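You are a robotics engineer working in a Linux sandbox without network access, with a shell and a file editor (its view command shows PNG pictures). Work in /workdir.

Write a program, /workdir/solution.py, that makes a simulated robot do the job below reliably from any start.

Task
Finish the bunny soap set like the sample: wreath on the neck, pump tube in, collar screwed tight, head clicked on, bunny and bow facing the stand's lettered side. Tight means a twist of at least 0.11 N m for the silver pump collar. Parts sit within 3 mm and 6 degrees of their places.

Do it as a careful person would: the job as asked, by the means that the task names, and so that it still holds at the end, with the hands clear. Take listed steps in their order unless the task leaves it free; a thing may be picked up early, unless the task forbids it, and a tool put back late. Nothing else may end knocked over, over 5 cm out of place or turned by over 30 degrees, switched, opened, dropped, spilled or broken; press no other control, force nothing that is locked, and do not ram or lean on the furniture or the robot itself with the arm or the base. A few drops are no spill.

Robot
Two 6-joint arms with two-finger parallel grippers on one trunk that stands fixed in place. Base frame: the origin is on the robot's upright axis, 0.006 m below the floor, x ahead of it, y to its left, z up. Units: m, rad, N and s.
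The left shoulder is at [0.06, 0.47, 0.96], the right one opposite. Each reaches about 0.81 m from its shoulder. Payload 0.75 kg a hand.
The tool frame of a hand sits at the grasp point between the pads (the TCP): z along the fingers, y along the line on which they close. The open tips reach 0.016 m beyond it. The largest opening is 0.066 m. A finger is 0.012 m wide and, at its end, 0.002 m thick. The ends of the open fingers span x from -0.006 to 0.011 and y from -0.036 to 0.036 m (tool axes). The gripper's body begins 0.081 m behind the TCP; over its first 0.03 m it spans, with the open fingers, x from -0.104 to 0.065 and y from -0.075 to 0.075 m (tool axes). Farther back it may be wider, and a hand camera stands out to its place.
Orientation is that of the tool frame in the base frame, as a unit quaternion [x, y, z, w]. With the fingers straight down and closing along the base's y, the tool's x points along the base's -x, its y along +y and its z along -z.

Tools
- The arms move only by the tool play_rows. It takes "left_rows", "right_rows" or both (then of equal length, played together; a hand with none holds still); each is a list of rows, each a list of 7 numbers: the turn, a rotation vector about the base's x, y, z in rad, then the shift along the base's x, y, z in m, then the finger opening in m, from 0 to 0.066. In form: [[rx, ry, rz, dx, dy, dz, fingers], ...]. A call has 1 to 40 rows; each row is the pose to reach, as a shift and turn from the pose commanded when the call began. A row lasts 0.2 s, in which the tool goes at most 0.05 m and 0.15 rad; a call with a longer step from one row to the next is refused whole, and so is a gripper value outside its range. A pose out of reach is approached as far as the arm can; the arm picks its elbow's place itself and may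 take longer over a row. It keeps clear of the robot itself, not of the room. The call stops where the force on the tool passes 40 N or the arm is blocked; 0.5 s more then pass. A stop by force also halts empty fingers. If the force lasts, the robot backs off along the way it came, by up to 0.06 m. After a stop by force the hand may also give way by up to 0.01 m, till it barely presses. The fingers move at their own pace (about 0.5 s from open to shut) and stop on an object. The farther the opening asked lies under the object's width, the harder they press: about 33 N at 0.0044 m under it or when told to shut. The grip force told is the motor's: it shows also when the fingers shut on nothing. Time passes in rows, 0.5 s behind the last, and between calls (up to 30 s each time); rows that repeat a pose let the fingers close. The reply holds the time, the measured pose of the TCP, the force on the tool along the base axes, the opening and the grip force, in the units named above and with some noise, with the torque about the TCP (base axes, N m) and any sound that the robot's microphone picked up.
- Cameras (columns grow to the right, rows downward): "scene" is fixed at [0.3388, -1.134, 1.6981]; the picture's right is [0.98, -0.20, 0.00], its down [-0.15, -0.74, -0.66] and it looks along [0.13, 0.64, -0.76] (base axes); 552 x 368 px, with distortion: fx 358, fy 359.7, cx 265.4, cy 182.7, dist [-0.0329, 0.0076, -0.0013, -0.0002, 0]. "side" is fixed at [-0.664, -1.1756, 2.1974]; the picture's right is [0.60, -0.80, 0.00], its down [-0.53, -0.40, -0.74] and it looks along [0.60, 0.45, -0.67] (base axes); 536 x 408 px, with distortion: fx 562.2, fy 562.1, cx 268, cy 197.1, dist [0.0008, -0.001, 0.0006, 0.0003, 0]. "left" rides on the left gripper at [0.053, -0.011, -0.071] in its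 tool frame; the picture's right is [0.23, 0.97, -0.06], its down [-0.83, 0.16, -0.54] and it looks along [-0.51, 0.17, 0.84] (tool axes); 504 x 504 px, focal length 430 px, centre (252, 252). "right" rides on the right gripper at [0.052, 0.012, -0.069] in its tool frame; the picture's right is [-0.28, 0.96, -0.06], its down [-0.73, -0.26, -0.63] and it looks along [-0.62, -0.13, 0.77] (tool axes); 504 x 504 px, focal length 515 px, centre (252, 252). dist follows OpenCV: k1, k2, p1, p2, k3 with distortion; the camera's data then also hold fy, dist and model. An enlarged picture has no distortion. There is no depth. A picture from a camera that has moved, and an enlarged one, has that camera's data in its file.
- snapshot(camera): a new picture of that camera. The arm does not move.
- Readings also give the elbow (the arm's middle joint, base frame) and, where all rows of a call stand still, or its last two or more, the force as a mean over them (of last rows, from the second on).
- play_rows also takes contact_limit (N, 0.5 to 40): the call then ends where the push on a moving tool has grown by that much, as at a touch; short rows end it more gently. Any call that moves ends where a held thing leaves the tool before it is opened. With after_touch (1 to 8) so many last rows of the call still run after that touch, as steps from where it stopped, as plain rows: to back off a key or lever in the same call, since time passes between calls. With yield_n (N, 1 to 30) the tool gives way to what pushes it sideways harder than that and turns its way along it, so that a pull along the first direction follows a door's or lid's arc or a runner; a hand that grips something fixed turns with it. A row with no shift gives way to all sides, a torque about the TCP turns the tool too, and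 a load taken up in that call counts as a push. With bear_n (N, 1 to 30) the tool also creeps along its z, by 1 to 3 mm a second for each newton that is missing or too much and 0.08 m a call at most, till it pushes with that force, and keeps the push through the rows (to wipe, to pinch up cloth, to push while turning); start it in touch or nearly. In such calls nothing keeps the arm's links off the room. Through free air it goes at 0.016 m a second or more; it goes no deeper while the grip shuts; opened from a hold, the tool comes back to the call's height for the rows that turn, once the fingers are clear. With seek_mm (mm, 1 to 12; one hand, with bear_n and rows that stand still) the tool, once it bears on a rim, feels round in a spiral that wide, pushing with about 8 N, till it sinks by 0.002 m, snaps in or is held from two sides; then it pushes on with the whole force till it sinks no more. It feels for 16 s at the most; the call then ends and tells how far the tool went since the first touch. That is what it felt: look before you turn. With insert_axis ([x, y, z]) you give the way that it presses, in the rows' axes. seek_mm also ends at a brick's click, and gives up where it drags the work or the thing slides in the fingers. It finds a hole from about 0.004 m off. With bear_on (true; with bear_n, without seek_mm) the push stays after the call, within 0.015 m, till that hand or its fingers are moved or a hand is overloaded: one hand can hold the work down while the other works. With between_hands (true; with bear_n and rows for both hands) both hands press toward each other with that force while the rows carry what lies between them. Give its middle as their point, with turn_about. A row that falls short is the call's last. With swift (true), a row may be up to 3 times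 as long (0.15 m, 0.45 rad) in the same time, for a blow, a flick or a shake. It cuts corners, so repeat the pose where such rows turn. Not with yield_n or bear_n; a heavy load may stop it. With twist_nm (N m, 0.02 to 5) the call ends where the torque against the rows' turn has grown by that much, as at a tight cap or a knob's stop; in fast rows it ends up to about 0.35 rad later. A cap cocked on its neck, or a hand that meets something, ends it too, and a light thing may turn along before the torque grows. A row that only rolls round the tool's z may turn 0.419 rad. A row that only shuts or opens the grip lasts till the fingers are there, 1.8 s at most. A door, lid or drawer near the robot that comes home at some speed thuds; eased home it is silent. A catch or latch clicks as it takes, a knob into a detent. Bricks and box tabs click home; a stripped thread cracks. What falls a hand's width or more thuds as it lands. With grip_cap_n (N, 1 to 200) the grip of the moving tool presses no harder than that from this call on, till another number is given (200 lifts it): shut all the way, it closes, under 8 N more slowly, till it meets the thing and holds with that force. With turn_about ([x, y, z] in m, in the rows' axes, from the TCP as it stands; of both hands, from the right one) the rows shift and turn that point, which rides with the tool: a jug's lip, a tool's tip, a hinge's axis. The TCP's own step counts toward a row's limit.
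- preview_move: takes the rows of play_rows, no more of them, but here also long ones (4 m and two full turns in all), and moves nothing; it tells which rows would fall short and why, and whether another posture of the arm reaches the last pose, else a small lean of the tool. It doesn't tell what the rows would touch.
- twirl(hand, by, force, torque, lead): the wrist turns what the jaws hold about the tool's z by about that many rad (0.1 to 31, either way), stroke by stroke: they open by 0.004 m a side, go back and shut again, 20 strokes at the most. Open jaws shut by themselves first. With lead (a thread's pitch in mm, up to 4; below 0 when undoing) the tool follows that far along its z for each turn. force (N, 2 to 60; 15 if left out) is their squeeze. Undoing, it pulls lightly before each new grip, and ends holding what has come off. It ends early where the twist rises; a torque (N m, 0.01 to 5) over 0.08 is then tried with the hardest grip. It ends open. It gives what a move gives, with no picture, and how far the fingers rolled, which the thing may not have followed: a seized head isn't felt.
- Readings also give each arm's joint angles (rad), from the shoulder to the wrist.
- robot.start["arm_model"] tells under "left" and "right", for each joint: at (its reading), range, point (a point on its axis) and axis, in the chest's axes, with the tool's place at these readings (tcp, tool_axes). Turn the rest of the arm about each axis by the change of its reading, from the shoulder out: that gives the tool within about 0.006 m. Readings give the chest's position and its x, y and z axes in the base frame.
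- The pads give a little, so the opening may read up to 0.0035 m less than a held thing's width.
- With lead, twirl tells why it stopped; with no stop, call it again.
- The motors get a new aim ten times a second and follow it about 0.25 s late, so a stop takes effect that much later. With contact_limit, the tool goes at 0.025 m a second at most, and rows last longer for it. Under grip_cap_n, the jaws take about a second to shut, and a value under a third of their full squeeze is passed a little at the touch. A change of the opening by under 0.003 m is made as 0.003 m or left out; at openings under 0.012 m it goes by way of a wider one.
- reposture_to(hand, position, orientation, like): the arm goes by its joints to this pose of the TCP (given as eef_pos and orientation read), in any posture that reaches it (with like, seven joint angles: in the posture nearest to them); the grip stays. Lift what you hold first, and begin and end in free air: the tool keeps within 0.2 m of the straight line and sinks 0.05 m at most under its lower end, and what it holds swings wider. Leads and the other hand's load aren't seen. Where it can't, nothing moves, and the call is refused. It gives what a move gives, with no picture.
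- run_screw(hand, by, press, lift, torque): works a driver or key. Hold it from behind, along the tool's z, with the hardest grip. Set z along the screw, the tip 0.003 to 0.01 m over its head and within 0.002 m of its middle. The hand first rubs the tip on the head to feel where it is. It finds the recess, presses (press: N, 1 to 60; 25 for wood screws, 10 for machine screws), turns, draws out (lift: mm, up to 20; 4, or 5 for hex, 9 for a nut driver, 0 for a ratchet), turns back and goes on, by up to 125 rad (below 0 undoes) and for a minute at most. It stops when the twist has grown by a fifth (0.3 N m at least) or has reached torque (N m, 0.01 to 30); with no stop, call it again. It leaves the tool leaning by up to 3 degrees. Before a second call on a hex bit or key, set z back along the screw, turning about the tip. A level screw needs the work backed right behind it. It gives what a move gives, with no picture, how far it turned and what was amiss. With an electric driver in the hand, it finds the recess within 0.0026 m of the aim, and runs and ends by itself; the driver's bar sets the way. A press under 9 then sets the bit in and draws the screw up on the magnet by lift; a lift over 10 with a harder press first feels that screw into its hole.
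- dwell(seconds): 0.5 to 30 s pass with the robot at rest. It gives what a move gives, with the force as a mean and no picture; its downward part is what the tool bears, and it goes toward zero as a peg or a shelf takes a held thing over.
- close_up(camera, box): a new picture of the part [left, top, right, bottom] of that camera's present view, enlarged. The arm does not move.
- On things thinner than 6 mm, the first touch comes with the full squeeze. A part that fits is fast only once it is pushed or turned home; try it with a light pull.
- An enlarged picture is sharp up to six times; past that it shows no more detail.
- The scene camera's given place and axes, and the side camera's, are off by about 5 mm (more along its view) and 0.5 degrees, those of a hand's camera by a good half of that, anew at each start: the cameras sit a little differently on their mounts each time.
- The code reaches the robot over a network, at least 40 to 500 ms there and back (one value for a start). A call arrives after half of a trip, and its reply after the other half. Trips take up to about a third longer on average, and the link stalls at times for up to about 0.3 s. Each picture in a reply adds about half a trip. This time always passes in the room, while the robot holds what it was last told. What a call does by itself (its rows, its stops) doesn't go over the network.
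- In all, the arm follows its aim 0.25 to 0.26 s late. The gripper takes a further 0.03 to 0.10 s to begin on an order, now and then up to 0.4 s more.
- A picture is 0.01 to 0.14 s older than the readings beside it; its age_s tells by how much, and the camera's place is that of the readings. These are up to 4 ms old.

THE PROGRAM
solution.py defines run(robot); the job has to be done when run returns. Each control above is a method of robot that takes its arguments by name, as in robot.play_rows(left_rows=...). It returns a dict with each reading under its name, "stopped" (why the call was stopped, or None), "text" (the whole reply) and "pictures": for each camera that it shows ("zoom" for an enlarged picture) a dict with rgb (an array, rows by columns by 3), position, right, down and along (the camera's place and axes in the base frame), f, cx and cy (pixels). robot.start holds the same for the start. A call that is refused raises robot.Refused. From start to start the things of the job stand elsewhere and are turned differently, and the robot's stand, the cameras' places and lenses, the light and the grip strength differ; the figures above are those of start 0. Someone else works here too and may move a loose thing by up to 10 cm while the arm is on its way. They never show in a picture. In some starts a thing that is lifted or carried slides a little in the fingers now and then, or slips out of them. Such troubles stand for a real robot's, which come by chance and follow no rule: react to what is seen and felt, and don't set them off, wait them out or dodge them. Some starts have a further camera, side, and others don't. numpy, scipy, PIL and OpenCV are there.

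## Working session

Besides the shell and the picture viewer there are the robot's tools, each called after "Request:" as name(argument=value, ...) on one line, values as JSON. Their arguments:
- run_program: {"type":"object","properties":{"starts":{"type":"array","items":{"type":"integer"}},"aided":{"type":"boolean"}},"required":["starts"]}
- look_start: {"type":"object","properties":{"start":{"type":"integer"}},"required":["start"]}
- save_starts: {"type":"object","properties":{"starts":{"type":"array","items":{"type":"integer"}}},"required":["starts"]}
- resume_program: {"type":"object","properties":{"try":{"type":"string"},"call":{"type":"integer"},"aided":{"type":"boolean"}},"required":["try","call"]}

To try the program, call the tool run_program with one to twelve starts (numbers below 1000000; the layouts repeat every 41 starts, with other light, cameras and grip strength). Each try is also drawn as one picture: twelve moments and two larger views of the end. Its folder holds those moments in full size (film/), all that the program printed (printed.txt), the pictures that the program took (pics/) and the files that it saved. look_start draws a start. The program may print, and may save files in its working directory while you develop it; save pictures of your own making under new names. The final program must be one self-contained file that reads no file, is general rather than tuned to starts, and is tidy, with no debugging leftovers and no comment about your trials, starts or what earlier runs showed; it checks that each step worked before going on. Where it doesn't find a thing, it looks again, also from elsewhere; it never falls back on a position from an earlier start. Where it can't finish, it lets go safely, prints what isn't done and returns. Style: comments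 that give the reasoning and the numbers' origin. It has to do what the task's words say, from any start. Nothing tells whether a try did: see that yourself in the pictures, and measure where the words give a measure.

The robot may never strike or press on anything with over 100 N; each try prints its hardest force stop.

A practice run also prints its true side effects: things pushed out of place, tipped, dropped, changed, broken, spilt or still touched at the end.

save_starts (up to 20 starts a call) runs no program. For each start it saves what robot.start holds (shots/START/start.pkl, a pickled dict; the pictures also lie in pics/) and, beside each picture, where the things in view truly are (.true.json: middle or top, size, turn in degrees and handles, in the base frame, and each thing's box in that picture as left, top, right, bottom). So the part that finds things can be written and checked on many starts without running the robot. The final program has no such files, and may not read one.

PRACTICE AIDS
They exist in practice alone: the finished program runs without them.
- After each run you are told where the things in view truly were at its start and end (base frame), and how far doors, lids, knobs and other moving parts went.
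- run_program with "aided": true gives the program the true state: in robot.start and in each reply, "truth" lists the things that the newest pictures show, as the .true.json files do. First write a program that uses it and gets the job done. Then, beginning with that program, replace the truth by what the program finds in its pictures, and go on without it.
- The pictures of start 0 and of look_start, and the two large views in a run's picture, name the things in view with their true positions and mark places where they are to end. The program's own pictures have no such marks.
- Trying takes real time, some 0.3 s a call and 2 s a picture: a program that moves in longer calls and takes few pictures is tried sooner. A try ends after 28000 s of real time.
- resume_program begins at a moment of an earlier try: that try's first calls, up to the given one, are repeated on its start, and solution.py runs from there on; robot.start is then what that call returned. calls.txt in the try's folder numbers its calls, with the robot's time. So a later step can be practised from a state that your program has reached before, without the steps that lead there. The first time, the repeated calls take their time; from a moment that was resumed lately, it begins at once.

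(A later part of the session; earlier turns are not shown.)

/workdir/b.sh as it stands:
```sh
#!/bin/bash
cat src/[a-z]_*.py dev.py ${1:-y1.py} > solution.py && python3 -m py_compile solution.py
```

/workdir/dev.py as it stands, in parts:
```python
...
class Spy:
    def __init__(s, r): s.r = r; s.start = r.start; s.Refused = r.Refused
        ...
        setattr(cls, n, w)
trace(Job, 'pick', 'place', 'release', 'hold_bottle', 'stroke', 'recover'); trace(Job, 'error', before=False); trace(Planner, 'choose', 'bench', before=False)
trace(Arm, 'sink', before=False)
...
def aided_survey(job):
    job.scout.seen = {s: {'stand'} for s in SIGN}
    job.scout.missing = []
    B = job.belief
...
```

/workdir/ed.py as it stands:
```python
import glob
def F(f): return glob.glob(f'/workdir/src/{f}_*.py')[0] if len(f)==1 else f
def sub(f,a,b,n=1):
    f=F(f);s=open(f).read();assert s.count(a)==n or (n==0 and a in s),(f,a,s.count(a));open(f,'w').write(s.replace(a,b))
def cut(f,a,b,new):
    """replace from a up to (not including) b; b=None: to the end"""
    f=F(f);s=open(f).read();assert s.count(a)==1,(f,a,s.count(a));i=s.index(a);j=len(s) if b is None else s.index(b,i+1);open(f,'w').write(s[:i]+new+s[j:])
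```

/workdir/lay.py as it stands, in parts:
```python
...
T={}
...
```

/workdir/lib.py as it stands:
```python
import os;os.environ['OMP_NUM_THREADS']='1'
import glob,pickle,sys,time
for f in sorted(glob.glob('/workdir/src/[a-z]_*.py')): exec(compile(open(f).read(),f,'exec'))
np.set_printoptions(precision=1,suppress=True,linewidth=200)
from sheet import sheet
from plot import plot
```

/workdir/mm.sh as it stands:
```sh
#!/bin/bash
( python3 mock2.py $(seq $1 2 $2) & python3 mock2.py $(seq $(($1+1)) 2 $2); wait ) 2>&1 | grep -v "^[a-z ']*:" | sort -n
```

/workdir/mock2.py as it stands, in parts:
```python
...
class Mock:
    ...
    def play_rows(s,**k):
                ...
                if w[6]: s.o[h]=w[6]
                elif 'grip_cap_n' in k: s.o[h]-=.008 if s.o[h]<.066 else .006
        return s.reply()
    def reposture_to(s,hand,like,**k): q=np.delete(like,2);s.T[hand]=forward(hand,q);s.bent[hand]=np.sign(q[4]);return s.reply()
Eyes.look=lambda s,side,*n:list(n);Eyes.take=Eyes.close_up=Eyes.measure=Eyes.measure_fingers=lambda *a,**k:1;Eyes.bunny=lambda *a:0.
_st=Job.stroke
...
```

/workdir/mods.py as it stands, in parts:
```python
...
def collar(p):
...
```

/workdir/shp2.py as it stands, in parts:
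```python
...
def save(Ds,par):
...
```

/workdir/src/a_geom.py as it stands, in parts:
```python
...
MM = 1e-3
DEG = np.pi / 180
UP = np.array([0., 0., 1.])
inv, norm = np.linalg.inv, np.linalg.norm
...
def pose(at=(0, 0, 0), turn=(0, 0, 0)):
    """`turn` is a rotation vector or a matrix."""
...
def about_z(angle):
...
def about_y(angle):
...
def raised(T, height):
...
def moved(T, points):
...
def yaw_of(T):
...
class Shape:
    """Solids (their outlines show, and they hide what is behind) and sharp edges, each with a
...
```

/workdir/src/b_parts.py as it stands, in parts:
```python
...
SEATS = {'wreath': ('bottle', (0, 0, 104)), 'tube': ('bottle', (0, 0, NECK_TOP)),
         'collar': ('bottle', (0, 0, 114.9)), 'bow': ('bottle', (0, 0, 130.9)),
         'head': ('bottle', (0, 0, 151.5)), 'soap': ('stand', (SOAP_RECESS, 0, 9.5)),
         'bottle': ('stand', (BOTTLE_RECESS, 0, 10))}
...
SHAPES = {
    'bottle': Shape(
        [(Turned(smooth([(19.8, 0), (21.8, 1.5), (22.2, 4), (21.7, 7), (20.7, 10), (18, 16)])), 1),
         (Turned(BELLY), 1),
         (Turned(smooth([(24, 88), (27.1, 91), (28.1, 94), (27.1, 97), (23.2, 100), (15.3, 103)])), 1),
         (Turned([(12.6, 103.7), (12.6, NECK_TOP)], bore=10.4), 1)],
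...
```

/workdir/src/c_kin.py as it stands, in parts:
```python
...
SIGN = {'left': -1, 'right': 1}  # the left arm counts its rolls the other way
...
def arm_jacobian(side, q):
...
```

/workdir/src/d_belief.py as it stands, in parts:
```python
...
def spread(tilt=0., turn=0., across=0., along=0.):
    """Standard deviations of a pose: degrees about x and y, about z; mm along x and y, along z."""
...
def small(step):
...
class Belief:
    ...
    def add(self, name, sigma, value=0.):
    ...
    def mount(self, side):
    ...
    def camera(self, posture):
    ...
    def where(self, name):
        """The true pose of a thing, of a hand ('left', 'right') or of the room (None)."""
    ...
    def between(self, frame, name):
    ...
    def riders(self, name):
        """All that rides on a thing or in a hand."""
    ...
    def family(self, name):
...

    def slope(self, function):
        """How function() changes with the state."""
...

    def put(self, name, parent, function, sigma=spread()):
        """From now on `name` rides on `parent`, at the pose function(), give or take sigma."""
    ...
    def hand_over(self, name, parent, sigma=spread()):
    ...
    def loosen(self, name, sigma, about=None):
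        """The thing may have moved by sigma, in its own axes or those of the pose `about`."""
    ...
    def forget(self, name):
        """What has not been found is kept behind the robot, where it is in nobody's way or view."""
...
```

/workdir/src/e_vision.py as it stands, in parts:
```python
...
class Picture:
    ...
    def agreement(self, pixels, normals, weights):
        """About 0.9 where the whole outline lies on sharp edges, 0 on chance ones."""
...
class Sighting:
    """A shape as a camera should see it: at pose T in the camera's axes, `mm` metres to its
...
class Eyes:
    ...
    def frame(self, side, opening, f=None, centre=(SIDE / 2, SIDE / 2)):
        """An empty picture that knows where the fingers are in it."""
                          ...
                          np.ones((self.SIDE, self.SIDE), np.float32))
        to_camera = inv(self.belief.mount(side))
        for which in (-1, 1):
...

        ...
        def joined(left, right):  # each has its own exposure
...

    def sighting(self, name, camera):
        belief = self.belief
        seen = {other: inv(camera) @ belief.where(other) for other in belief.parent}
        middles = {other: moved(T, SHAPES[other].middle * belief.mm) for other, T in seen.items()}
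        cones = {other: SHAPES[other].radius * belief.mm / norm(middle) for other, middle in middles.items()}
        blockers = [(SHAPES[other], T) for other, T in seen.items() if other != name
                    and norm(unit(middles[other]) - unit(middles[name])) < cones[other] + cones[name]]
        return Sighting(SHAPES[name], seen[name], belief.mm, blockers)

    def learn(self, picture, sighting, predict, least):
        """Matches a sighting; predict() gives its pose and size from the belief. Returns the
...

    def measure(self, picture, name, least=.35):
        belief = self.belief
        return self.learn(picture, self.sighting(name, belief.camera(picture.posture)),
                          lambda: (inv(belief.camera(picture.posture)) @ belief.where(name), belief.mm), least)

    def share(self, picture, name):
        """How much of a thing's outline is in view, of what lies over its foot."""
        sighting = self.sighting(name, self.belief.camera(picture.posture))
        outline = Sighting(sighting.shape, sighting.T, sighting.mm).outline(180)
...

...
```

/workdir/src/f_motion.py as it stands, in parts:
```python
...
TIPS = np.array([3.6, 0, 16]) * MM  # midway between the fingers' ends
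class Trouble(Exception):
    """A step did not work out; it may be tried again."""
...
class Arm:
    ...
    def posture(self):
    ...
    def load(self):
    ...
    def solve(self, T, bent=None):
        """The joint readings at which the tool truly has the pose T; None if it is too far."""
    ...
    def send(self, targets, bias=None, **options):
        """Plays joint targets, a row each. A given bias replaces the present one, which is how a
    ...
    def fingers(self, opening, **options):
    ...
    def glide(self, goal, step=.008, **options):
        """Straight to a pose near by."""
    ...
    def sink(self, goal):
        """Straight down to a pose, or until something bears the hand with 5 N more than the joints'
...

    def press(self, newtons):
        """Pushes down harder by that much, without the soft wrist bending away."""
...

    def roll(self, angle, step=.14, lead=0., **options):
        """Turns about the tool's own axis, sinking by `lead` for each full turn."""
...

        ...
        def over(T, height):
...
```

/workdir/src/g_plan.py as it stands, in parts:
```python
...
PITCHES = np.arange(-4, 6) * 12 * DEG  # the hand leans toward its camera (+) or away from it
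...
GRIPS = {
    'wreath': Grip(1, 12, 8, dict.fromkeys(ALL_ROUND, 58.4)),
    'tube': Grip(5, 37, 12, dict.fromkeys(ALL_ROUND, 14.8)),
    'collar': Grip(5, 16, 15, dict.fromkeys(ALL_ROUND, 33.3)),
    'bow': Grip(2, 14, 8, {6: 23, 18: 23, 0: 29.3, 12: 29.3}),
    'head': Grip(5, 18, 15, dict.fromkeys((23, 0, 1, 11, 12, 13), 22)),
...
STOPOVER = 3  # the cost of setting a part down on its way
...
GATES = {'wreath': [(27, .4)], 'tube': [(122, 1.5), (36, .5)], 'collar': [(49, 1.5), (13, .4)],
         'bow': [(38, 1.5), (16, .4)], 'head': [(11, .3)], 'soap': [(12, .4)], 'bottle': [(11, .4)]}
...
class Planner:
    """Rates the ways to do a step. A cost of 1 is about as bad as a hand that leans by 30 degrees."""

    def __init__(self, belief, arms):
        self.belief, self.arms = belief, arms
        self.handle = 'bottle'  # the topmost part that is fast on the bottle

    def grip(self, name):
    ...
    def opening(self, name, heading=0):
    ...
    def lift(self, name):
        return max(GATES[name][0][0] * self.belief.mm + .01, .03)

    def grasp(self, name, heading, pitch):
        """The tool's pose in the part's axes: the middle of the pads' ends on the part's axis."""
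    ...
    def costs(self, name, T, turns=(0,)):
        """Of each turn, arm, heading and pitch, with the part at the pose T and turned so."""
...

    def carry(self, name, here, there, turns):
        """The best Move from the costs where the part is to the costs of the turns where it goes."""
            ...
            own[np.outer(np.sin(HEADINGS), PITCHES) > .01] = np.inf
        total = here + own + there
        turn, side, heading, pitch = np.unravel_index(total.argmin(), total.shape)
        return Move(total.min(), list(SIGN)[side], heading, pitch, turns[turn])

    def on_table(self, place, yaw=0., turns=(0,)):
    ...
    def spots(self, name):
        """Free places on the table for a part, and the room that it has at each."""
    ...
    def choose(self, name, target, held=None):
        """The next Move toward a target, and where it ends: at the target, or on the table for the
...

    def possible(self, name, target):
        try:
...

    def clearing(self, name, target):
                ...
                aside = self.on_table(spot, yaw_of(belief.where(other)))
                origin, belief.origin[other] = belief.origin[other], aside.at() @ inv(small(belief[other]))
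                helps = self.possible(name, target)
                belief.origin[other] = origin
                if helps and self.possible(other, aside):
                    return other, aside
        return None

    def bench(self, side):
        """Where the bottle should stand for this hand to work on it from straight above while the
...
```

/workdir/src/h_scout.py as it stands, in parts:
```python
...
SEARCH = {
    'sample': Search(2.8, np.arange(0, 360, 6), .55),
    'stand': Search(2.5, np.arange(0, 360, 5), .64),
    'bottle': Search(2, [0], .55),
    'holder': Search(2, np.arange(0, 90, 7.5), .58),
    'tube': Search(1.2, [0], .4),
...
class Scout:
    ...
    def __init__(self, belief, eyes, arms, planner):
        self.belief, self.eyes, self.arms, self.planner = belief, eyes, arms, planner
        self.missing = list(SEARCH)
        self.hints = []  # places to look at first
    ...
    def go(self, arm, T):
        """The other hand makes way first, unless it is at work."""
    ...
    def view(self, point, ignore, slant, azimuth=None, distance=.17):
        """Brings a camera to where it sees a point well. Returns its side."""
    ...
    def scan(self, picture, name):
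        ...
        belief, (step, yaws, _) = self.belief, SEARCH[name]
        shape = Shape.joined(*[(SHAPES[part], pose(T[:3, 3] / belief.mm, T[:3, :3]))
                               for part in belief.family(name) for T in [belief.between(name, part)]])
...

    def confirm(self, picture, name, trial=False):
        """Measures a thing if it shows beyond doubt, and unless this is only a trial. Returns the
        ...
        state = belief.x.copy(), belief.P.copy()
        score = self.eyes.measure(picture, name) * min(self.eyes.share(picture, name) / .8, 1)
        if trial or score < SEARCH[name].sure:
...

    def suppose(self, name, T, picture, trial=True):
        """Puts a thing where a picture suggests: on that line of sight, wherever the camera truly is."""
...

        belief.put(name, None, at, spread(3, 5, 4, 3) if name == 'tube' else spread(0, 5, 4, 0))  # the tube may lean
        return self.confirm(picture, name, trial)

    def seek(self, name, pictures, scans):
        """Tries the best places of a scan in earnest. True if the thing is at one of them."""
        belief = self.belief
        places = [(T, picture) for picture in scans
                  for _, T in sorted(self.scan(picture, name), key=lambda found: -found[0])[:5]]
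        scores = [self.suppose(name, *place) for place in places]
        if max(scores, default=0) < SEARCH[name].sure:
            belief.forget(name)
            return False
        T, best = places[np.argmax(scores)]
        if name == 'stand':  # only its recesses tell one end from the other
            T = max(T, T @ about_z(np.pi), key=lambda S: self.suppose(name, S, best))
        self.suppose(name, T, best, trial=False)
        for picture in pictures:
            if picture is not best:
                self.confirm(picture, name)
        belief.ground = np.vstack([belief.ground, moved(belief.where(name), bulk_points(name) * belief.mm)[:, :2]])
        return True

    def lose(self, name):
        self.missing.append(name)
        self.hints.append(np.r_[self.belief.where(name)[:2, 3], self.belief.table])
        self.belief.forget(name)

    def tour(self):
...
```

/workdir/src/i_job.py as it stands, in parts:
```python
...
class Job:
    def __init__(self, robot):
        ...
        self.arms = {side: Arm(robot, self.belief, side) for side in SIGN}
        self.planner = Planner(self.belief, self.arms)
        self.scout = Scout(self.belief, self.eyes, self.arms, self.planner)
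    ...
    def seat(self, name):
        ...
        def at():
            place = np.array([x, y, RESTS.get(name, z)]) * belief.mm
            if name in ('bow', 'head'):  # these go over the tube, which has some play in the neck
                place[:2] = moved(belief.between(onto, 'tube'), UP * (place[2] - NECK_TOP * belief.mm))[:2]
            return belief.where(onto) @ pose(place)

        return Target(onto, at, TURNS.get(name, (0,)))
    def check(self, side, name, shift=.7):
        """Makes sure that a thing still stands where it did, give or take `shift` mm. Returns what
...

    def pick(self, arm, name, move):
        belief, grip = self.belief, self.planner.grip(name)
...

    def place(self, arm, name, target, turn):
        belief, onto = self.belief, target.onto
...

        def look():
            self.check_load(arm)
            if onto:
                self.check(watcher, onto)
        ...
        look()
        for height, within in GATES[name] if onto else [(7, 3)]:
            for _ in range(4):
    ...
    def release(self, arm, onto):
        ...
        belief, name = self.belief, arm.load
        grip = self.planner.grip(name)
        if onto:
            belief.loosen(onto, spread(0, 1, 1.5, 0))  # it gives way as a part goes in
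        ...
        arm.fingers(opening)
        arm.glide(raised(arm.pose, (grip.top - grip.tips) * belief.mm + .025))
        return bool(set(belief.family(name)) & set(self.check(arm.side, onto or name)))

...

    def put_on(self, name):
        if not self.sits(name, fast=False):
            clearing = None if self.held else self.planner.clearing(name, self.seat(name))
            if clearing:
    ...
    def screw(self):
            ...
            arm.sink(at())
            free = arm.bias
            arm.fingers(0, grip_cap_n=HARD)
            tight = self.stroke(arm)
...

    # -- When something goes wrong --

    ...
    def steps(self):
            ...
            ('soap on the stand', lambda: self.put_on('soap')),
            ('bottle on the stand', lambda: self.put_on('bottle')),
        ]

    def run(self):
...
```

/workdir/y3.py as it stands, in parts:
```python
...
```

View /workdir/v/a.jpg

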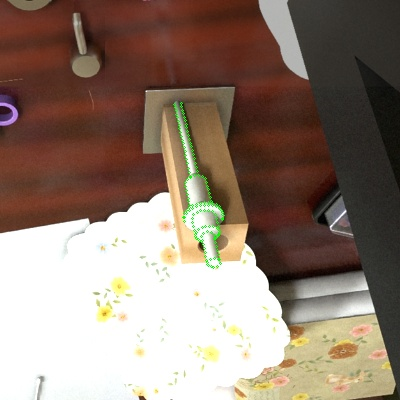

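```bash
cd /workdir && grep -h "choose (soap" runs/027_start46/dev.txt | head -2; grep -h "> pick" runs/027_*/dev.txt | awk '{split($6,a,"/");printf "%s:%s%s ",substr($5,1,3),a[3],a[5]}' | tr -d ')'; echo; python3 - <<'EOF'
from ed import *
# whole families in the search
sub('e',"""    def sighting(self, name, camera):
        belief = self.belief
        seen = {other: inv(camera) @ belief.where(other) for other in belief.parent}
""","""    def shape(self, name, whole):
        \"\"\"The whole of a thing includes all that rides on it.\"\"\"
        belief = self.belief
        if not whole or not belief.riders(name):
            return SHAPES[name]
        poses = {part: belief.between(name, part) for part in belief.family(name)}
        return Shape.joined(*[(SHAPES[part], pose(T[:3, 3] / belief.mm, T[:3, :3])) for part, T in poses.items()])

    def sighting(self, name, camera, whole=False):
        belief = self.belief
        own = belief.family(name) if whole else [name]
        seen = {other: inv(camera) @ belief.where(other) for other in belief.parent}
""")
sub('e',"in seen.items() if other != name\n","in seen.items() if other not in own\n")
sub('e',"Sighting(SHAPES[name], seen[name]","Sighting(self.shape(name, whole), seen[name]")
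sub('e',"least=.35):\n        belief = self.belief\n        return self.learn(picture, self.sighting(name, belief.camera(picture.posture)),","whole=False):\n        belief = self.belief\n        return self.learn(picture, self.sighting(name, belief.camera(picture.posture), whole),")
sub('e',"belief.mm), least)","belief.mm), .35)")
sub('e',"""of what lies over its foot.\"\"\"
        sighting = self.sighting(name, self.belief.camera(picture.posture))""","""of what lies over its foot.\"\"\"
        sighting = self.sighting(name, self.belief.camera(picture.posture), whole=True)""")
sub('e',"How much of a thing's outline","How much of a whole thing's outline")
sub('h',"self.eyes.measure(picture, name) *","self.eyes.measure(picture, name, whole=True) *")
cut('h',"        shape = Shape.joined(","        to_camera","        shape = self.eyes.shape(name, whole=True)\n")
sub('h',"""        scores = [self.suppose(name, *place) for place in places]
        if max(scores, default=0) < SEARCH[name].sure:
            belief.forget(name)
""","""        scores = [self.suppose(name, *place) for place in places]
        if max(scores, default=0) < SEARCH[name].sure:
""")
cut('h',"    def confirm","    def suppose",'''    def confirm(self, picture, name):
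        """Measures a thing if it shows beyond doubt, and returns the agreement. A short piece of
        outline fits nearly anywhere, so it counts for less."""
        state = self.belief.save()
        score = self.eyes.measure(picture, name, whole=True) * min(self.eyes.share(picture, name) / .8, 1)
        if score < SEARCH[name].sure:
            self.belief.restore(state)
            return 0
        return score

    def note(self, picture, name):
        if self.confirm(picture, name):
            self.seen[picture.posture.side].add(name)

''')
sub('h',"""        belief.put(name, None, at, spread(3, 5, 4, 3) if name == 'tube' else spread(0, 5, 4, 0))  # the tube may lean
        return self.confirm(picture, name, trial)
""","""        belief.put(name, None, at, spread(3, 5, 4, 3) if name == 'tube' else spread(0, 5, 4, 0))  # the tube may lean

    def trial(self, name, T, picture):
        state = self.belief.save()
        self.suppose(name, T, picture)
        score = self.confirm(picture, name)
        self.belief.restore(state)
        return score
""")
sub('h',"def suppose(self, name, T, picture, trial=True)","def suppose(self, name, T, picture)")
sub('h',"[self.suppose(name, *place)","[self.trial(name, *place)")
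sub('h',"if max(scores, default=0) < SEARCH[name].sure:","if not any(scores):")
sub('h',"key=lambda S: self.suppose(name, S, best)","key=lambda S: self.trial(name, S, best)")
sub('h',"""        self.suppose(name, T, best, trial=False)
        for picture in pictures:
            if picture is not best:
                self.confirm(picture, name)
""","""        self.suppose(name, T, best)
        for picture in sorted(pictures, key=lambda picture: picture is not best):
            self.note(picture, name)
""")
sub('h',"                self.confirm(picture, name)\n            pictures","                self.note(picture, name)\n            pictures")
sub('h',"""    def lose(self, name):
        self.missing.append(name)
        self.hints.append(np.r_[self.belief.where(name)[:2, 3], self.belief.table])
        self.belief.forget(name)
""","""    def lose(self, name):
        \"\"\"Till it is found, the arms keep clear of where it was.\"\"\"
        self.missing.add(name)
        self.hints.append(np.r_[self.belief.where(name)[:2, 3], self.belief.table])
""")
sub('h',"self.missing = list(SEARCH)","self.missing = set(SEARCH)")
sub('dev.py',"job.scout.missing = []","job.scout.missing = set()")
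sub('d',"    def slope(self",'''    def save(self):
        return self.x.copy(), self.P.copy(), dict(self.parent), dict(self.origin)

    def restore(self, state):
        self.x, self.P, self.parent, self.origin = state

    def slope(self''')
sub('g',"""                origin, belief.origin[other] = belief.origin[other], aside.at() @ inv(small(belief[other]))
                helps = self.possible(name, target)
                belief.origin[other] = origin
                if helps and self.possible(other, aside):
""","""                state = belief.save()
                belief.put(other, None, aside.at)
                then = self.cost(name, target)
                belief.restore(state)
                if then + STOPOVER < now and then + STOPOVER + self.cost(other, aside) < now:
""")
cut('g',"    def possible","        loose = ",'''    def cost(self, name, target):
        try:
            return self.choose(name, target)[0].cost
        except NoWay:
            return np.inf

    def clearing(self, name, target):
        """If the hands can hardly get at a part: the neighbour that should make way, and a Target for it."""
        belief, place = self.belief, self.belief.where(name)[:3, 3]
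        if self.costs(name, belief.where(name)).min() < STOPOVER:
            return None
        now = self.cost(name, target)
''')
# what the camera sees, and banned grasps
sub('g',"    def __init__(self, belief, arms):\n        self.belief, self.arms = belief, arms\n","    def __init__(self, belief, eyes, arms):\n        self.belief, self.eyes, self.arms = belief, eyes, arms\n        self.failed = []  # (part, Move) that did not work out\n")
sub('i',"Planner(self.belief, self.arms)","Planner(self.belief, self.eyes, self.arms)")
sub('g',"        return max(GATES[name][0][0] * self.belief.mm + .01, .03)\n","""        return max(GATES[name][0][0] * self.belief.mm + .01, self.gate(name) + .02)

    def gate(self, name):
        \"\"\"How far over their grasp the fingers are 5 mm clear of the part.\"\"\"
        return (self.grip(name).top - self.grip(name).tips) * self.belief.mm + 5 * MM
""")
sub('g',"        total = here + own + there\n","""        total = here + own + self.blindness(name)[:, None] + there
        for move in [move for part, move in self.failed if part == name]:
            total[:, list(SIGN).index(move.side), move.heading, move.pitch] += 3
""")
sub('g',"    def carry(self",'''    def blindness(self, name):
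        """The cost, by arm and pitch, of what lies under the fingers being out of the picture."""
        under = UP * (self.gate(name) + (.003 if name == 'bottle' else .012))
        points = TIPS + np.array([under @ about_y(-pitch)[:3, :3] for pitch in PITCHES])
        pixels = [self.eyes.frame(side, 0).pixels(moved(inv(self.belief.mount(side)), points)) for side in SIGN]
        return np.maximum(20 - np.min(pixels, -1), 0) / 30

    def carry(self''')
cut('i',"    def pick(self","    def place(self",'''    def grasp(self, arm, name, move):
        belief, gate, force = self.belief, self.planner.gate(name), self.planner.grip(name).force

        def at():
            return belief.where(name) @ self.planner.grasp(name, move.heading, move.pitch)

        def look():
            if self.eyes.share(self.eyes.frame(arm.side, arm.opening), name) > .15:
                self.check(arm.side, name)

        self.planner.failed.append((name, move))
        arm.fingers(self.planner.opening(name, move.heading))
        self.scout.go(arm, raised(at(), gate + .02))
        look()
        self.hover(arm, at, gate, look, within=(.5 if name == 'wreath' else .8) * MM)
        if arm.sink(at()) > 2.5 * MM:
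            raise Trouble(f'the fingers did not get round the {name}')
        for cap in sorted({6, force}):  # a weak grip closes slowly, and doesn't jolt loose parts
            arm.fingers(0, grip_cap_n=cap)
        belief.hand_over(name, arm.side)
        belief.loosen(name, spread(1.5, 3, 1, .7), arm.pose @ pose(TIPS))
        self.held = move
        if not self.holds(arm):
            raise Trouble(f'the fingers missed the {name}')
        self.planner.failed.pop()

    def pick(self, arm, name, move):
        self.grasp(arm, name, move)
        arm.glide(raised(arm.pose, self.planner.lift(name)))
        self.check_load(arm)

''')
cut('i',"        def look():\n            self.check_load(arm)","        for height, within in GATES",'''        def fetch_watcher():
            return self.scout.view(target.at()[:3, 3] + UP * .02, belief.family(onto) + belief.family(name),
                                   55 * DEG, distance=.2)

        def look():
            nonlocal watcher
            self.check_load(arm)
            if onto and watcher == arm.side:
                try:
                    return self.check(watcher, onto)
                except Lost:  # the load may hide it
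                    watcher = fetch_watcher()
            if onto:
                self.check(watcher, onto)
                self.eyes.look(watcher, name)

        self.scout.go(arm, raised(at(), self.planner.lift(name)))
        if onto and name == 'bottle':  # its belly hides its foot from the hand that carries it
            watcher = fetch_watcher()
        look()
''')
sub('i',"        grip = self.planner.grip(name)\n        if onto:","        if onto:")
sub('i',"(grip.top - grip.tips) * belief.mm + .025))\n        return bool(set(belief.family(name)) & set(self.check(arm.side, onto or name)))","self.planner.gate(name) + .012))\n        return bool(set(belief.family(name)) & set(self.eyes.look(arm.side, *belief.family(onto or name))))")
sub('i',"""        if not self.sits(name, fast=False):
            raise Trouble('the {} sits""","""        if name in ('bow', 'head'):
            self.straighten(name)
        if not self.sits(name, fast=False):
            raise Trouble('the {} sits""")
sub('i',"    def put_on(self",'''    def straighten(self, name):
        """Turns the bow or the head on the spot, if it faces more than 3 degrees off."""
        belief = self.belief

        def off():
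            fronts = [belief.where(thing) for thing in ('bottle', belief.parent['bottle']) if thing]
            return np.mean([yaw_of(inv(belief.where(name)) @ T) for T in fronts])

        for _ in range(3):
            if abs(off()) < 3 * DEG:
                return
            move = self.planner.carry(name, 0, self.planner.costs(name, belief.where(name)), (0,))
            if move.cost == np.inf:
                return
            arm = self.arms[move.side]
            self.grasp(arm, name, move)
            for _ in range(3):
                self.check_load(arm)
                if abs(off()) > DEG:
                    arm.glide(belief.where(name) @ about_z(off()) @ belief.between(name, arm.side))
            self.release(arm, 'bottle')
            self.inspect(name)

    def put_on(self''')
cut('i',"        free = arm.bias\n        for _ in range(12):","    # -- When something",'''        free, top = arm.bias, at()
        for _ in range(16):
            if arm.press(2.5, top).get('heard') or arm.posture.force[2] > 33:
                break
        sunk = top[2, 3] - arm.pose[2, 3]
        arm.send([arm.q] * 2, free)
        arm.glide(raised(arm.pose, .025))
        belief.put('head', 'bottle', lambda: raised(belief.between('bottle', 'head'), -sunk))
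        self.inspect('head')
        if self.error('head')[0] > 2.5:
            raise Trouble('the head has not clicked on')
        self.planner.handle = 'head'

    def look_over(self):
        """Loose parts may have shifted while the bottle was carried."""
        self.inspect('bow')
        self.straighten('bow')
        for name in ('bottle', 'soap'):
            self.inspect(name)
            self.put_on(name)
        wrong = [name for name in SEATS if (np.array(self.error(name)) > (3, 6)).any()]
        if wrong:
            raise Trouble('out of place: ' + ', '.join(wrong))

''')
sub('i',"self.put_on('bottle')),\n","self.put_on('bottle')),\n            ('all parts in their places', self.look_over),\n")
cut('f',"    def press(self","    def roll",'''    def press(self, newtons, over=None):
        """Pushes down harder by that much, without the soft wrist bending away; and, if it has
        crept aside, most of the way back over the given pose."""
        q = self.q
        if over is not None:
            q = q + .7 * (self.solve(raised(over, self.pose[2, 3] - over[2, 3])) - self.solve(self.pose))
        return self.send([q] * 2, self.bias - newtons * arm_jacobian(self.side, self.q)[5] / self.STIFFNESS)

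''')
sub('dev.py',"'pick', 'place',","'grasp', 'inspect', 'place',")
EOF
grep -n "gate + .025\|Eyes.share" src/*.py mock2.py; sed -i 's/Eyes.take=Eyes.close_up=/Eyes.take=Eyes.close_up=/' mock2.py; sed -i "s/s.append(a\[2\]//" mock2.py; (python3 mock2.py 5 11 & python3 mock2.py 3 2; wait) 2>&1 | tail; python3 - <<'EOF'
from lib import *
for k in (0,3,11):
    class R: start=pickle.load(open(f'shots/{k}/start.pkl','rb'))
    j=Job(R());print(j.planner.blindness('tube'),j.planner.blindness('bottle')[0])
EOF
```

```text
395 < choose (soap stand) = (left/h180/p48/t180/c15.9 [350.  70.])
395 < choose (soap stand None) = (left/h180/p48/t180/c15.9 [350.  70.])
wre:p0c2.4 bot:p0c0.0 tub:p0c4.3 col:p36c6.1 col:p48c6.8 bow:p0c9.4 hea:p0c1.0 soa:p24c4.7 bot:p-12c0.2 wre:p12c2.4 bot:p0c0.0 tub:p0c5.2 col:p0c3.9 bow:p24c15.5 bow:p12c9.9 hea:p12c2.9 soa:p-12c4.2 bot:p24c0.6 wre:p-12c2.9 tub:p-12c4.3 col:p0c3.3 bow:p0c9.0 hea:p0c0.1 hea:p0c0.5 soa:p48c15.9 soa:p48c15.9 soa:p48c15.9 soa:p48c15.9 soa:p48c15.9 wre:p0c2.1 bot:p0c0.0 tub:p12c4.9 col:p24c4.4 bow:p-24c11.3 hea:p-24c1.6 soa:p12c0.5 soa:p24c4.2 bot:p-12c1.4 wre:p0c2.1 bot:p0c0.0 tub:p0c4.6 col:p-24c4.8 bow:p12c11.6 hea:p12c0.9 soa:p12c0.2 soa:p-36c4.9 bot:p-24c0.8 wre:p0c2.2 tub:p-12c5.3 col:p0c4.0 bow:p0c0.0 bow:p0c0.1 bow:p0c10.3 hea:p0c0.0 hea:p12c0.9 soa:p-12c4.2 bot:p-24c0.6 wre:p24c3.0 bot:p-12c0.4 tub:p0c4.4 col:p36c5.2 bow:p0c0.1 bow:p12c9.8 hea:p0c0.0 hea:p-36c2.4 soa:p12c3.6 bot:p-36c1.7 wre:p12c2.5 bot:p0c0.0 tub:p24c4.3 tub:p-24c4.1 col:p12c4.1 bow:p-36c13.9 hea:p0c3.6 hea:p24c1.6 
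wreath on the neck: the fingers missed the wreath
5 16 2s FAIL the fingers missed the wreath try_to>put_on>bring>pick>grasp
wreath on the neck: the fingers missed the wreath
3 17 2s FAIL the fingers missed the wreath try_to>put_on>bring>pick>grasp
wreath on the neck: the fingers missed the wreath
11 15 2s FAIL the fingers missed the wreath try_to>put_on>bring>pick>grasp
wreath on the neck: the fingers missed the wreath
2 16 2s FAIL the fingers missed the wreath try_to>put_on>bring>pick>grasp
[[0.  0.  0.  0.  0.  0.  0.  0.  0.  0. ]
 [0.  0.  0.  0.  0.  0.  0.5 1.7 2.9 4. ]] [0. 0. 0. 0. 0. 0. 0. 0. 0. 0.]
[[0.  0.  0.  0.  0.  0.  0.  0.  0.  0.3]
 [0.  0.  0.  0.  0.  0.  0.  0.3 1.2 2.1]] [0. 0. 0. 0. 0. 0. 0. 0. 0. 0.]
[[0.  0.  0.  0.  0.  0.  0.  0.4 1.4 2.3]
 [0.  0.  0.  0.  0.  0.  0.  0.7 1.8 2.8]] [0. 0. 0. 0. 0. 0. 0. 0. 0. 0.]
```

```bash
cd /workdir && python3 - <<'EOF'
from ed import *
sub('mock2.py',"elif 'grip_cap_n' in k:","elif k.get('grip_cap_n') in (6,20):")
cut('g',"    def clearing","    def bench",'''    def clearing(self, name, target):
        """If the hands can hardly get at a part: the neighbour that should make way, and a Target for
        it. The bottle can't be carried between bow and head: the loops cover the collar."""
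        belief, place = self.belief, self.belief.where(name)[:3, 3]

        def cost_with(other, T):
            state = belief.save()
            belief.put(other, None, lambda: T)
            cost = self.cost(name, target)
            belief.restore(state)
            return cost + STOPOVER

        if self.costs(name, belief.where(name)).min() < STOPOVER:
            return None
        now = self.cost(name, target)
        loose = [other for other in GRIPS if belief.parent[other] is None and other not in (name, 'tube')
                 and (other, name) != ('bottle', 'head')]
        for other in sorted(loose, key=lambda other: norm(belief.where(other)[:3, 3] - place))[:3]:
            if cost_with(other, pose(UP * 2)) < now:
                places, room = self.spots(other)
                promise = np.minimum(room, .03) + .2 * np.minimum(norm(places - place, axis=1), .15)
                for spot in places[np.argsort(-promise)[:80:10]]:
                    aside = self.on_table(spot, yaw_of(belief.where(other)))
                    if cost_with(other, aside.at()) + self.cost(other, aside) < now:
                        return other, aside
        return None

''')
EOF
./mm.sh 0 19 | cut -c1-200; ./b.sh y3.py
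```

```text
0 269 27s wreath:l12c2.8 B bottle:l-12c0.2->T tube:l12c5.4 collar:l12c4.0 B bow:r0c0.1->T bow:l24c10.9 head:r24c2.1 soap:r24c4.2 bottle:l0c0.0->T bottle:l-36c1.6
1 238 20s wreath:l0c2.1 B tube:l0c4.9 collar:r12c0.3->T collar:l0c3.5 B bow:l0c9.4 head:l-24c1.9 soap:l24c4.1 bottle:l24c0.6
2 229 18s wreath:l0c2.4 B bottle:l0c0.0->T tube:l0c4.5 collar:l-36c5.6 B bow:l0c9.4 head:l0c0.9 soap:l24c4.5 bottle:l-12c0.2
3 237 21s wreath:l12c2.4 B bottle:l0c0.0->T tube:l0c5.3 collar:l0c3.8 B bow:l24c12.0 head:l12c4.3 soap:l-12c7.9 bottle:l24c0.6
4 212 15s wreath:l12c3.0 B tube:l0c4.4 collar:l24c4.7 B bow:l0c10.3 head:l-12c0.8 soap:l-24c4.7 bottle:l12c0.2
5 255 37s wreath:l-12c2.9 B tube:l-12c4.5 collar:l0c3.0 B bow:l0c8.9 head:r0c0.1->T head:l0c0.5 bottle:l48c2.8->T soap:l-24c6.6 bottle:r36c1.7
6 254 24s wreath:l0c2.1 B bottle:l0c0.0->T tube:l12c4.9 collar:r24c4.1 B bow:l24c10.8 head:r-24c2.4 soap:r12c0.7->T soap:l24c4.1 bottle:l-12c1.6
7 241 22s wreath:l0c2.1 B tube:l-12c4.9 collar:l24c4.4 B bow:l12c11.9 head:l0c1.2 soap:r12c0.2->T soap:l-24c6.1 bottle:l-24c0.8
8 249 28s wreath:l0c2.2 B tube:l-12c5.3 collar:l0c3.8 B bow:r0c0.0->T bow:l0c9.9 head:r0c0.0->T head:l12c0.9 soap:r-12c4.1 bottle:l-24c0.6
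9 287 30s wreath:l24c3.2 B bottle:l-12c0.3->T tube:l0c4.7 collar:l24c4.7 B bow:r0c0.1->T bow:l12c9.4 head:r0c0.0->T head:l12c0.8 soap:r12c3.7 bottle:l0c0.0->T bottle:r36c1.4
10 234 14s wreath:l-12c2.4 B bottle:l0c0.0->T tube:l0c5.0 collar:l24c4.4 B bow:l12c9.7 head:l-12c2.0 soap:r12c3.6 bottle:l24c0.6
11 239 22s wreath:l12c2.5 B tube:l24c4.4 collar:l0c3.7 B bow:l-24c14.1 head:l12c0.9 soap:r36c5.3 bottle:l-12c0.3->T bottle:r-12c0.3
12 258 25s wreath:l0c2.2 B bottle:l0c0.0->T tube:l0c5.2 collar:l24c4.9 B bow:r0c2.2->T bow:l12c10.3 head:l0c0.8 soap:l-12c4.9 bottle:l24c0.9
13 240 20s wreath:l0c2.3 B tube:l0c4.9 collar:l0c3.6 B bow:l0c9.5 head:l-12c1.7 soap:r0c5.4 bottle:l0c0.0->T bottle:r-24c0.6
14 255 22s wreath:l24c3.3 B tube:l-12c4.5 collar:l24c3.9 B bow:l0c9.0 head:r0c0.0->T head:l0c0.6 soap:r12c3.3 bottle:l0c0.0->T bottle:r-12c0.6
15 233 24s wreath:l12c2.4 B bottle:l0c0.0->T tube:l0c5.0 collar:l12c3.8 B bow:l0c9.8 head:l12c1.1 soap:r-24c8.5 bottle:l0c0.0
16 252 22s wreath:l0c2.3 B bottle:l0c0.0->T tube:l0c5.1 collar:l0c3.7 B bow:r0c0.2->T bow:l0c9.7 head:l-12c0.9 soap:l0c3.5 bottle:l0c0.0
17 236 23s wreath:r48c5.5 B tube:l-12c4.8 collar:l0c3.4 B bow:l-12c9.5 head:r-36c2.1->T head:l0c0.6 soap:r-12c4.0 bottle:r60c4.1
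18 256 22s wreath:l0c2.2 B tube:l-12c5.2 collar:l36c6.1 B bow:l-24c11.6 head:l0c1.1 soap:r0c0.5->T soap:r24c4.3 bottle:l0c0.1->T bottle:r24c0.7
19 232 16s wreath:l12c2.5 B bottle:l-12c0.2->T tube:l0c4.5 collar:r48c6.5 B bow:l0c9.1 head:l-24c1.3 soap:l24c4.2 bottle:l-36c2.9
```

Request:
run_program(starts=[46,52,53,54,56,58,59,60], aided=true)

```text
start 46: the program ran to its end; ended at 929 s after 555 calls; force stops 0; side effects: none; picture: runs/028_start46/film.png
truly, at the start (base frame, m): marble soap stand middle [0.486, -0.007, 0.777], turned -113.0 degrees; small bunny bottle middle [0.447, 0.151, 0.837], turned -74.0 degrees; paper rose wreath middle [0.375, -0.051, 0.775], turned -85.0 degrees; white pump tube middle [0.408, 0.25, 0.857], turned 108.0 degrees; purple satin bow middle [0.396, 0.058, 0.776], turned 104.0 degrees; oval guest soap middle [0.517, 0.126, 0.779], turned -102.0 degrees; silver pump collar middle [0.337, 0.073, 0.777], turned 73.0 degrees; silver pump head middle [0.33, -0.219, 0.778], turned 134.0 degrees; sample soap set middle [0.445, -0.19, 0.877], turned -97.0 degrees; tall pump holder middle [0.408, 0.25, 0.833], turned -100.0 degrees; sealed sequin box middle [0.547, 0.341, 0.783], turned -79.0 degrees; flat paintbrush middle [0.586, -0.278, 0.772], turned -45.0 degrees; black plastic tray middle [0.547, 0.341, 0.774], turned -79.0 degrees; glitter jar lid middle [0.509, 0.466, 0.893], turned -49.0 degrees; scalloped paper plate middle [0.666, 0.098, 0.817], turned -72.0 degrees; glitter jar middle [0.509, 0.466, 0.833], turned -49.0 degrees
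truly, at the end (base frame, m): marble soap stand middle [0.486, -0.007, 0.777], turned -113.0 degrees; small bunny bottle middle [0.499, 0.026, 0.846], turned -111.0 degrees; paper rose wreath middle [0.5, 0.026, 0.896], turned -20.0 degrees; white pump tube middle [0.498, 0.026, 0.873], turned 178.0 degrees; purple satin bow middle [0.495, 0.026, 0.927], turned -111.0 degrees; oval guest soap middle [0.472, -0.041, 0.789], turned -113.0 degrees; silver pump collar middle [0.499, 0.026, 0.911], turned -178.0 degrees; silver pump head middle [0.492, 0.011, 0.952], turned -112.0 degrees; sample soap set middle [0.445, -0.19, 0.877], turned -97.0 degrees; glitter jar lid middle [0.509, 0.466, 0.893], turned -49.0 degrees; tall pump holder middle [0.408, 0.25, 0.833], turned -100.0 degrees; glitter jar middle [0.509, 0.466, 0.833], turned -49.0 degrees; scalloped paper plate middle [0.666, 0.098, 0.817], turned -72.0 degrees; sealed sequin box middle [0.547, 0.341, 0.783], turned -79.0 degrees; wrapped napkin pack middle [0.694, 0.105, 0.815], turned -72.0 degrees; black plastic tray middle [0.547, 0.341, 0.774], turned -79.0 degrees
The soap set is finished.

start 52: the program ran to its end; ended at 864 s after 606 calls; force stops 0; side effects: none; picture: runs/028_start52/film.png
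truly, at the start (base frame, m): marble soap stand middle [0.456, -0.111, 0.775], turned 7.0 degrees; small bunny bottle middle [0.446, 0.202, 0.827], turned 81.0 degrees; paper rose wreath middle [0.421, 0.12, 0.773], turned -97.0 degrees; white pump tube middle [0.536, 0.114, 0.844], turned -21.0 degrees; purple satin bow middle [0.508, -0.011, 0.774], turned 3.0 degrees; oval guest soap middle [0.409, -0.235, 0.777], turned 100.0 degrees; silver pump collar middle [0.414, 0.046, 0.775], turned -107.0 degrees; silver pump head middle [0.466, 0.064, 0.776], turned 173.0 degrees; sample soap set middle [0.49, -0.258, 0.862], turned -99.0 degrees; tall pump holder middle [0.563, 0.116, 0.824], turned -105.0 degrees; glitter jar lid middle [0.599, 0.385, 0.889], turned -96.0 degrees; glitter jar middle [0.599, 0.385, 0.83], turned -96.0 degrees; sealed sequin box middle [0.692, 0.254, 0.783], turned -128.0 degrees; scalloped paper plate middle [0.713, 0.067, 0.816], turned -73.0 degrees; black plastic tray middle [0.692, 0.254, 0.773], turned -128.0 degrees; paint bottle middle [0.718, 0.369, 0.956], turned -23.0 degrees
truly, at the end (base frame, m): marble soap stand middle [0.456, -0.111, 0.775], turned 7.0 degrees; small bunny bottle middle [0.426, -0.114, 0.835], turned 5.0 degrees; paper rose wreath middle [0.426, -0.115, 0.879], turned 59.0 degrees; white pump tube middle [0.426, -0.115, 0.858], turned -113.0 degrees; purple satin bow middle [0.425, -0.118, 0.905], turned 5.0 degrees; oval guest soap middle [0.487, -0.107, 0.785], turned -173.0 degrees; silver pump collar middle [0.426, -0.114, 0.892], turned -44.0 degrees; silver pump head middle [0.439, -0.114, 0.928], turned 5.0 degrees; tall pump holder middle [0.563, 0.116, 0.824], turned -105.0 degrees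; sample soap set middle [0.49, -0.258, 0.862], turned -99.0 degrees; scalloped paper plate middle [0.713, 0.067, 0.816], turned -73.0 degrees; wrapped napkin pack middle [0.741, 0.074, 0.815], turned -72.0 degrees
bottle within both hands' reach: stopped in row 5 (left hand): the held thing left the tool; the commanded pose is now the measured one
The soap set is finished.

start 53: the simulator could not run this start; take another

start 54: the simulator could not run this start; take another

start 56: the simulator could not run this start; take another

start 58: the program did not end by itself; ended at 149 s after 91 calls; force stops 0; side effects: none; picture: runs/028_start58/film.png
truly, at the start (base frame, m): marble soap stand middle [0.509, -0.004, 0.774], turned -158.0 degrees; small bunny bottle middle [0.435, 0.141, 0.83], turned -81.0 degrees; paper rose wreath middle [0.328, -0.289, 0.771], turned -73.0 degrees; white pump tube middle [0.405, 0.283, 0.849], turned -18.0 degrees; purple satin bow middle [0.337, 0.105, 0.772], turned 88.0 degrees; oval guest soap middle [0.32, -0.071, 0.776], turned 138.0 degrees; silver pump collar middle [0.338, 0.013, 0.774], turned 79.0 degrees; silver pump head middle [0.377, -0.12, 0.775], turned 108.0 degrees; sample soap set middle [0.46, -0.182, 0.869], turned -88.0 degrees; tall pump holder middle [0.405, 0.283, 0.827], turned -58.0 degrees; scalloped paper plate middle [0.624, 0.16, 0.816], turned -64.0 degrees; wrapped napkin pack middle [0.652, 0.172, 0.815], turned -63.0 degrees; sealed sequin box middle [0.574, 0.348, 0.781], turned -94.0 degrees; black plastic tray middle [0.574, 0.348, 0.771], turned -94.0 degrees; flat paintbrush middle [0.63, -0.189, 0.77], turned -28.0 degrees
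truly, at the end (base frame, m): marble soap stand middle [0.509, -0.004, 0.774], turned -158.0 degrees; small bunny bottle middle [0.435, 0.141, 0.83], turned -81.0 degrees; paper rose wreath middle [0.434, 0.142, 0.878], turned 50.0 degrees; white pump tube middle [0.405, 0.283, 0.849], turned -18.0 degrees; purple satin bow middle [0.337, 0.105, 0.772], turned 88.0 degrees; oval guest soap middle [0.32, -0.071, 0.776], turned 138.0 degrees; silver pump collar middle [0.338, 0.013, 0.774], turned 79.0 degrees; silver pump head middle [0.377, -0.12, 0.775], turned 108.0 degrees; tall pump holder middle [0.405, 0.283, 0.827], turned -58.0 degrees; sealed sequin box middle [0.574, 0.348, 0.781], turned -94.0 degrees; black plastic tray middle [0.574, 0.348, 0.771], turned -94.0 degrees; paint bottle middle [0.569, 0.49, 0.955], turned -23.0 degrees; paint bottle cap middle [0.569, 0.49, 0.864], turned -32.0 degrees; scalloped paper plate middle [0.624, 0.16, 0.816], turned -64.0 degrees; glitter jar lid middle [0.462, 0.559, 0.881], turned -40.0 degrees; wrapped napkin pack middle [0.652, 0.172, 0.815], turned -63.0 degrees

start 59: the simulator could not run this start; take another

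start 60: the program ran to its end; ended at 125 s after 82 calls; force stops 0; side effects: the hand isn't clear of set wreath; picture: runs/028_start60/film.png
truly, at the start (base frame, m): marble soap stand middle [0.49, 0.02, 0.775], turned 77.0 degrees; small bunny bottle middle [0.54, 0.164, 0.833], turned -98.0 degrees; paper rose wreath middle [0.379, 0.167, 0.773], turned 53.0 degrees; white pump tube middle [0.431, 0.273, 0.852], turned -18.0 degrees; purple satin bow middle [0.342, 0.04, 0.774], turned 22.0 degrees; oval guest soap middle [0.412, 0.062, 0.777], turned 57.0 degrees; silver pump collar middle [0.411, -0.203, 0.775], turned 6.0 degrees; silver pump head middle [0.383, -0.072, 0.776], turned 123.0 degrees; tall pump holder middle [0.431, 0.273, 0.83], turned -99.0 degrees; sample soap set middle [0.525, -0.165, 0.872], turned -87.0 degrees; scalloped paper plate middle [0.682, 0.182, 0.816], turned -63.0 degrees; wrapped napkin pack middle [0.708, 0.193, 0.813], turned -62.0 degrees; sealed sequin box middle [0.598, 0.374, 0.783], turned -63.0 degrees; glitter jar lid middle [0.479, 0.498, 0.88], turned -117.0 degrees; black plastic tray middle [0.598, 0.374, 0.773], turned -63.0 degrees; glitter jar middle [0.479, 0.498, 0.826], turned -117.0 degrees
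truly, at the end (base frame, m): marble soap stand middle [0.49, 0.02, 0.775], turned 77.0 degrees; small bunny bottle middle [0.54, 0.164, 0.833], turned -98.0 degrees; paper rose wreath middle [0.541, 0.163, 0.881], turned -16.0 degrees; purple satin bow middle [0.342, 0.04, 0.774], turned 22.0 degrees; oval guest soap middle [0.412, 0.062, 0.777], turned 57.0 degrees; silver pump collar middle [0.411, -0.203, 0.775], turned 6.0 degrees; silver pump head middle [0.383, -0.072, 0.776], turned 123.0 degrees; scalloped paper plate middle [0.682, 0.182, 0.816], turned -63.0 degrees; tall pump holder middle [0.431, 0.273, 0.83], turned -99.0 degrees; wrapped napkin pack middle [0.708, 0.193, 0.813], turned -62.0 degrees; sealed sequin box middle [0.598, 0.374, 0.783], turned -63.0 degrees; black plastic tray middle [0.598, 0.374, 0.773], turned -63.0 degrees; printed paper napkin middle [0.804, 0.327, 0.819], its own corners [[0.699, 0.277, 0.814], [0.855, 0.225, 0.806], [0.909, 0.376, 0.819], [0.754, 0.432, 0.819]], 100% lying open; tissue paper pack middle [0.83, 0.204, 0.77], turned 5.0 degrees; gel pen middle [0.822, 0.153, 0.772], turned 96.0 degrees; sample soap set middle [0.525, -0.165, 0.872], turned -87.0 degrees
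wreath on the neck: the wreath is not to be seen where it should be
ine 2123, in run
    while steps and self.attempt(*steps[0]):
                    ~~~~~~~~~~~~^^^^^^^^^^^
  File "solution.py", line 2222, in _a
    checkpoint(s, title.replace(' ', '_').replace("'", '')[:14]); r = _attempt(s, title, step)
    ~~~~~~~~~~^^^^^^^^^^^^^^^^^^^^^^^^^^^^^^^^^^^^^^^^^^^^^^^^^^
  File "solution.py", line 2177, in checkpoint
    pickle.dump(dict(n=DEV['n'], B=plain(job.belief), arms={s: plain(a) for s, a in job.arms.items()}, start=job.robot.start, job=plain(job), planner=plain(job.planner), scout=plain(job.scout)), open(f'cp_{tag}.pkl', 'wb'))
    ~~~~~~~~~~~^^^^^^^^^^^^^^^^^^^^^^^^^^^^^^^^^^^^^^^^^^^^^^^^^^^^^^^^^^^^^^^^^^^^^^^^^^^^^^^^^^^^^^^^^^^^^^^^^^^^^^^^^^^^^^^^^^^^^^^^^^^^^^^^^^^^^^^^^^^^^^^^^^^^^^^^^^^^^^^^^^^^^^^^^^^^^^^^^^^^^^^^^^^^^^^^^^^^^^^^^^^^^^^^
_pickle.PicklingError: Can't pickle <class '<run_path>.Move'>: import of module '<run_path>' failed
```

```bash
cd /workdir; python3 ev.py runs/028_*
```

```text
028_start46 | bot 1.4,-1.8 y2.0 t0 | soa 0.4,-1.2 y0.0 t0 | wre 1.4,-0.7 t0 | col 1.4,-1.4 t0 | bow 1.1,-0.6 y2.0 t0 | hea 1.5,-0.8 y1.0 t0
028_start52 | bot 0.7,-0.4 y-2.0 t0 | soa 0.8,0.1 y0.0 t0 | wre 0.4,-0.3 t0 | col 0.7,-0.5 t0 | bow 1.5,-0.6 y-2.0 t0 | hea 1.4,-0.9 y-2.0 t3Traceback (most recent call last):
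  File "/workdir/ev.py", line 5, in <module>
    d=pickle.load(open(run+'/log.pkl','rb'));T={}
                  ~~~~^^^^^^^^^^^^^^^^^^^^^
FileNotFoundError: [Errno 2] No such file or directory: 'runs/028_start53/log.pkl'
```

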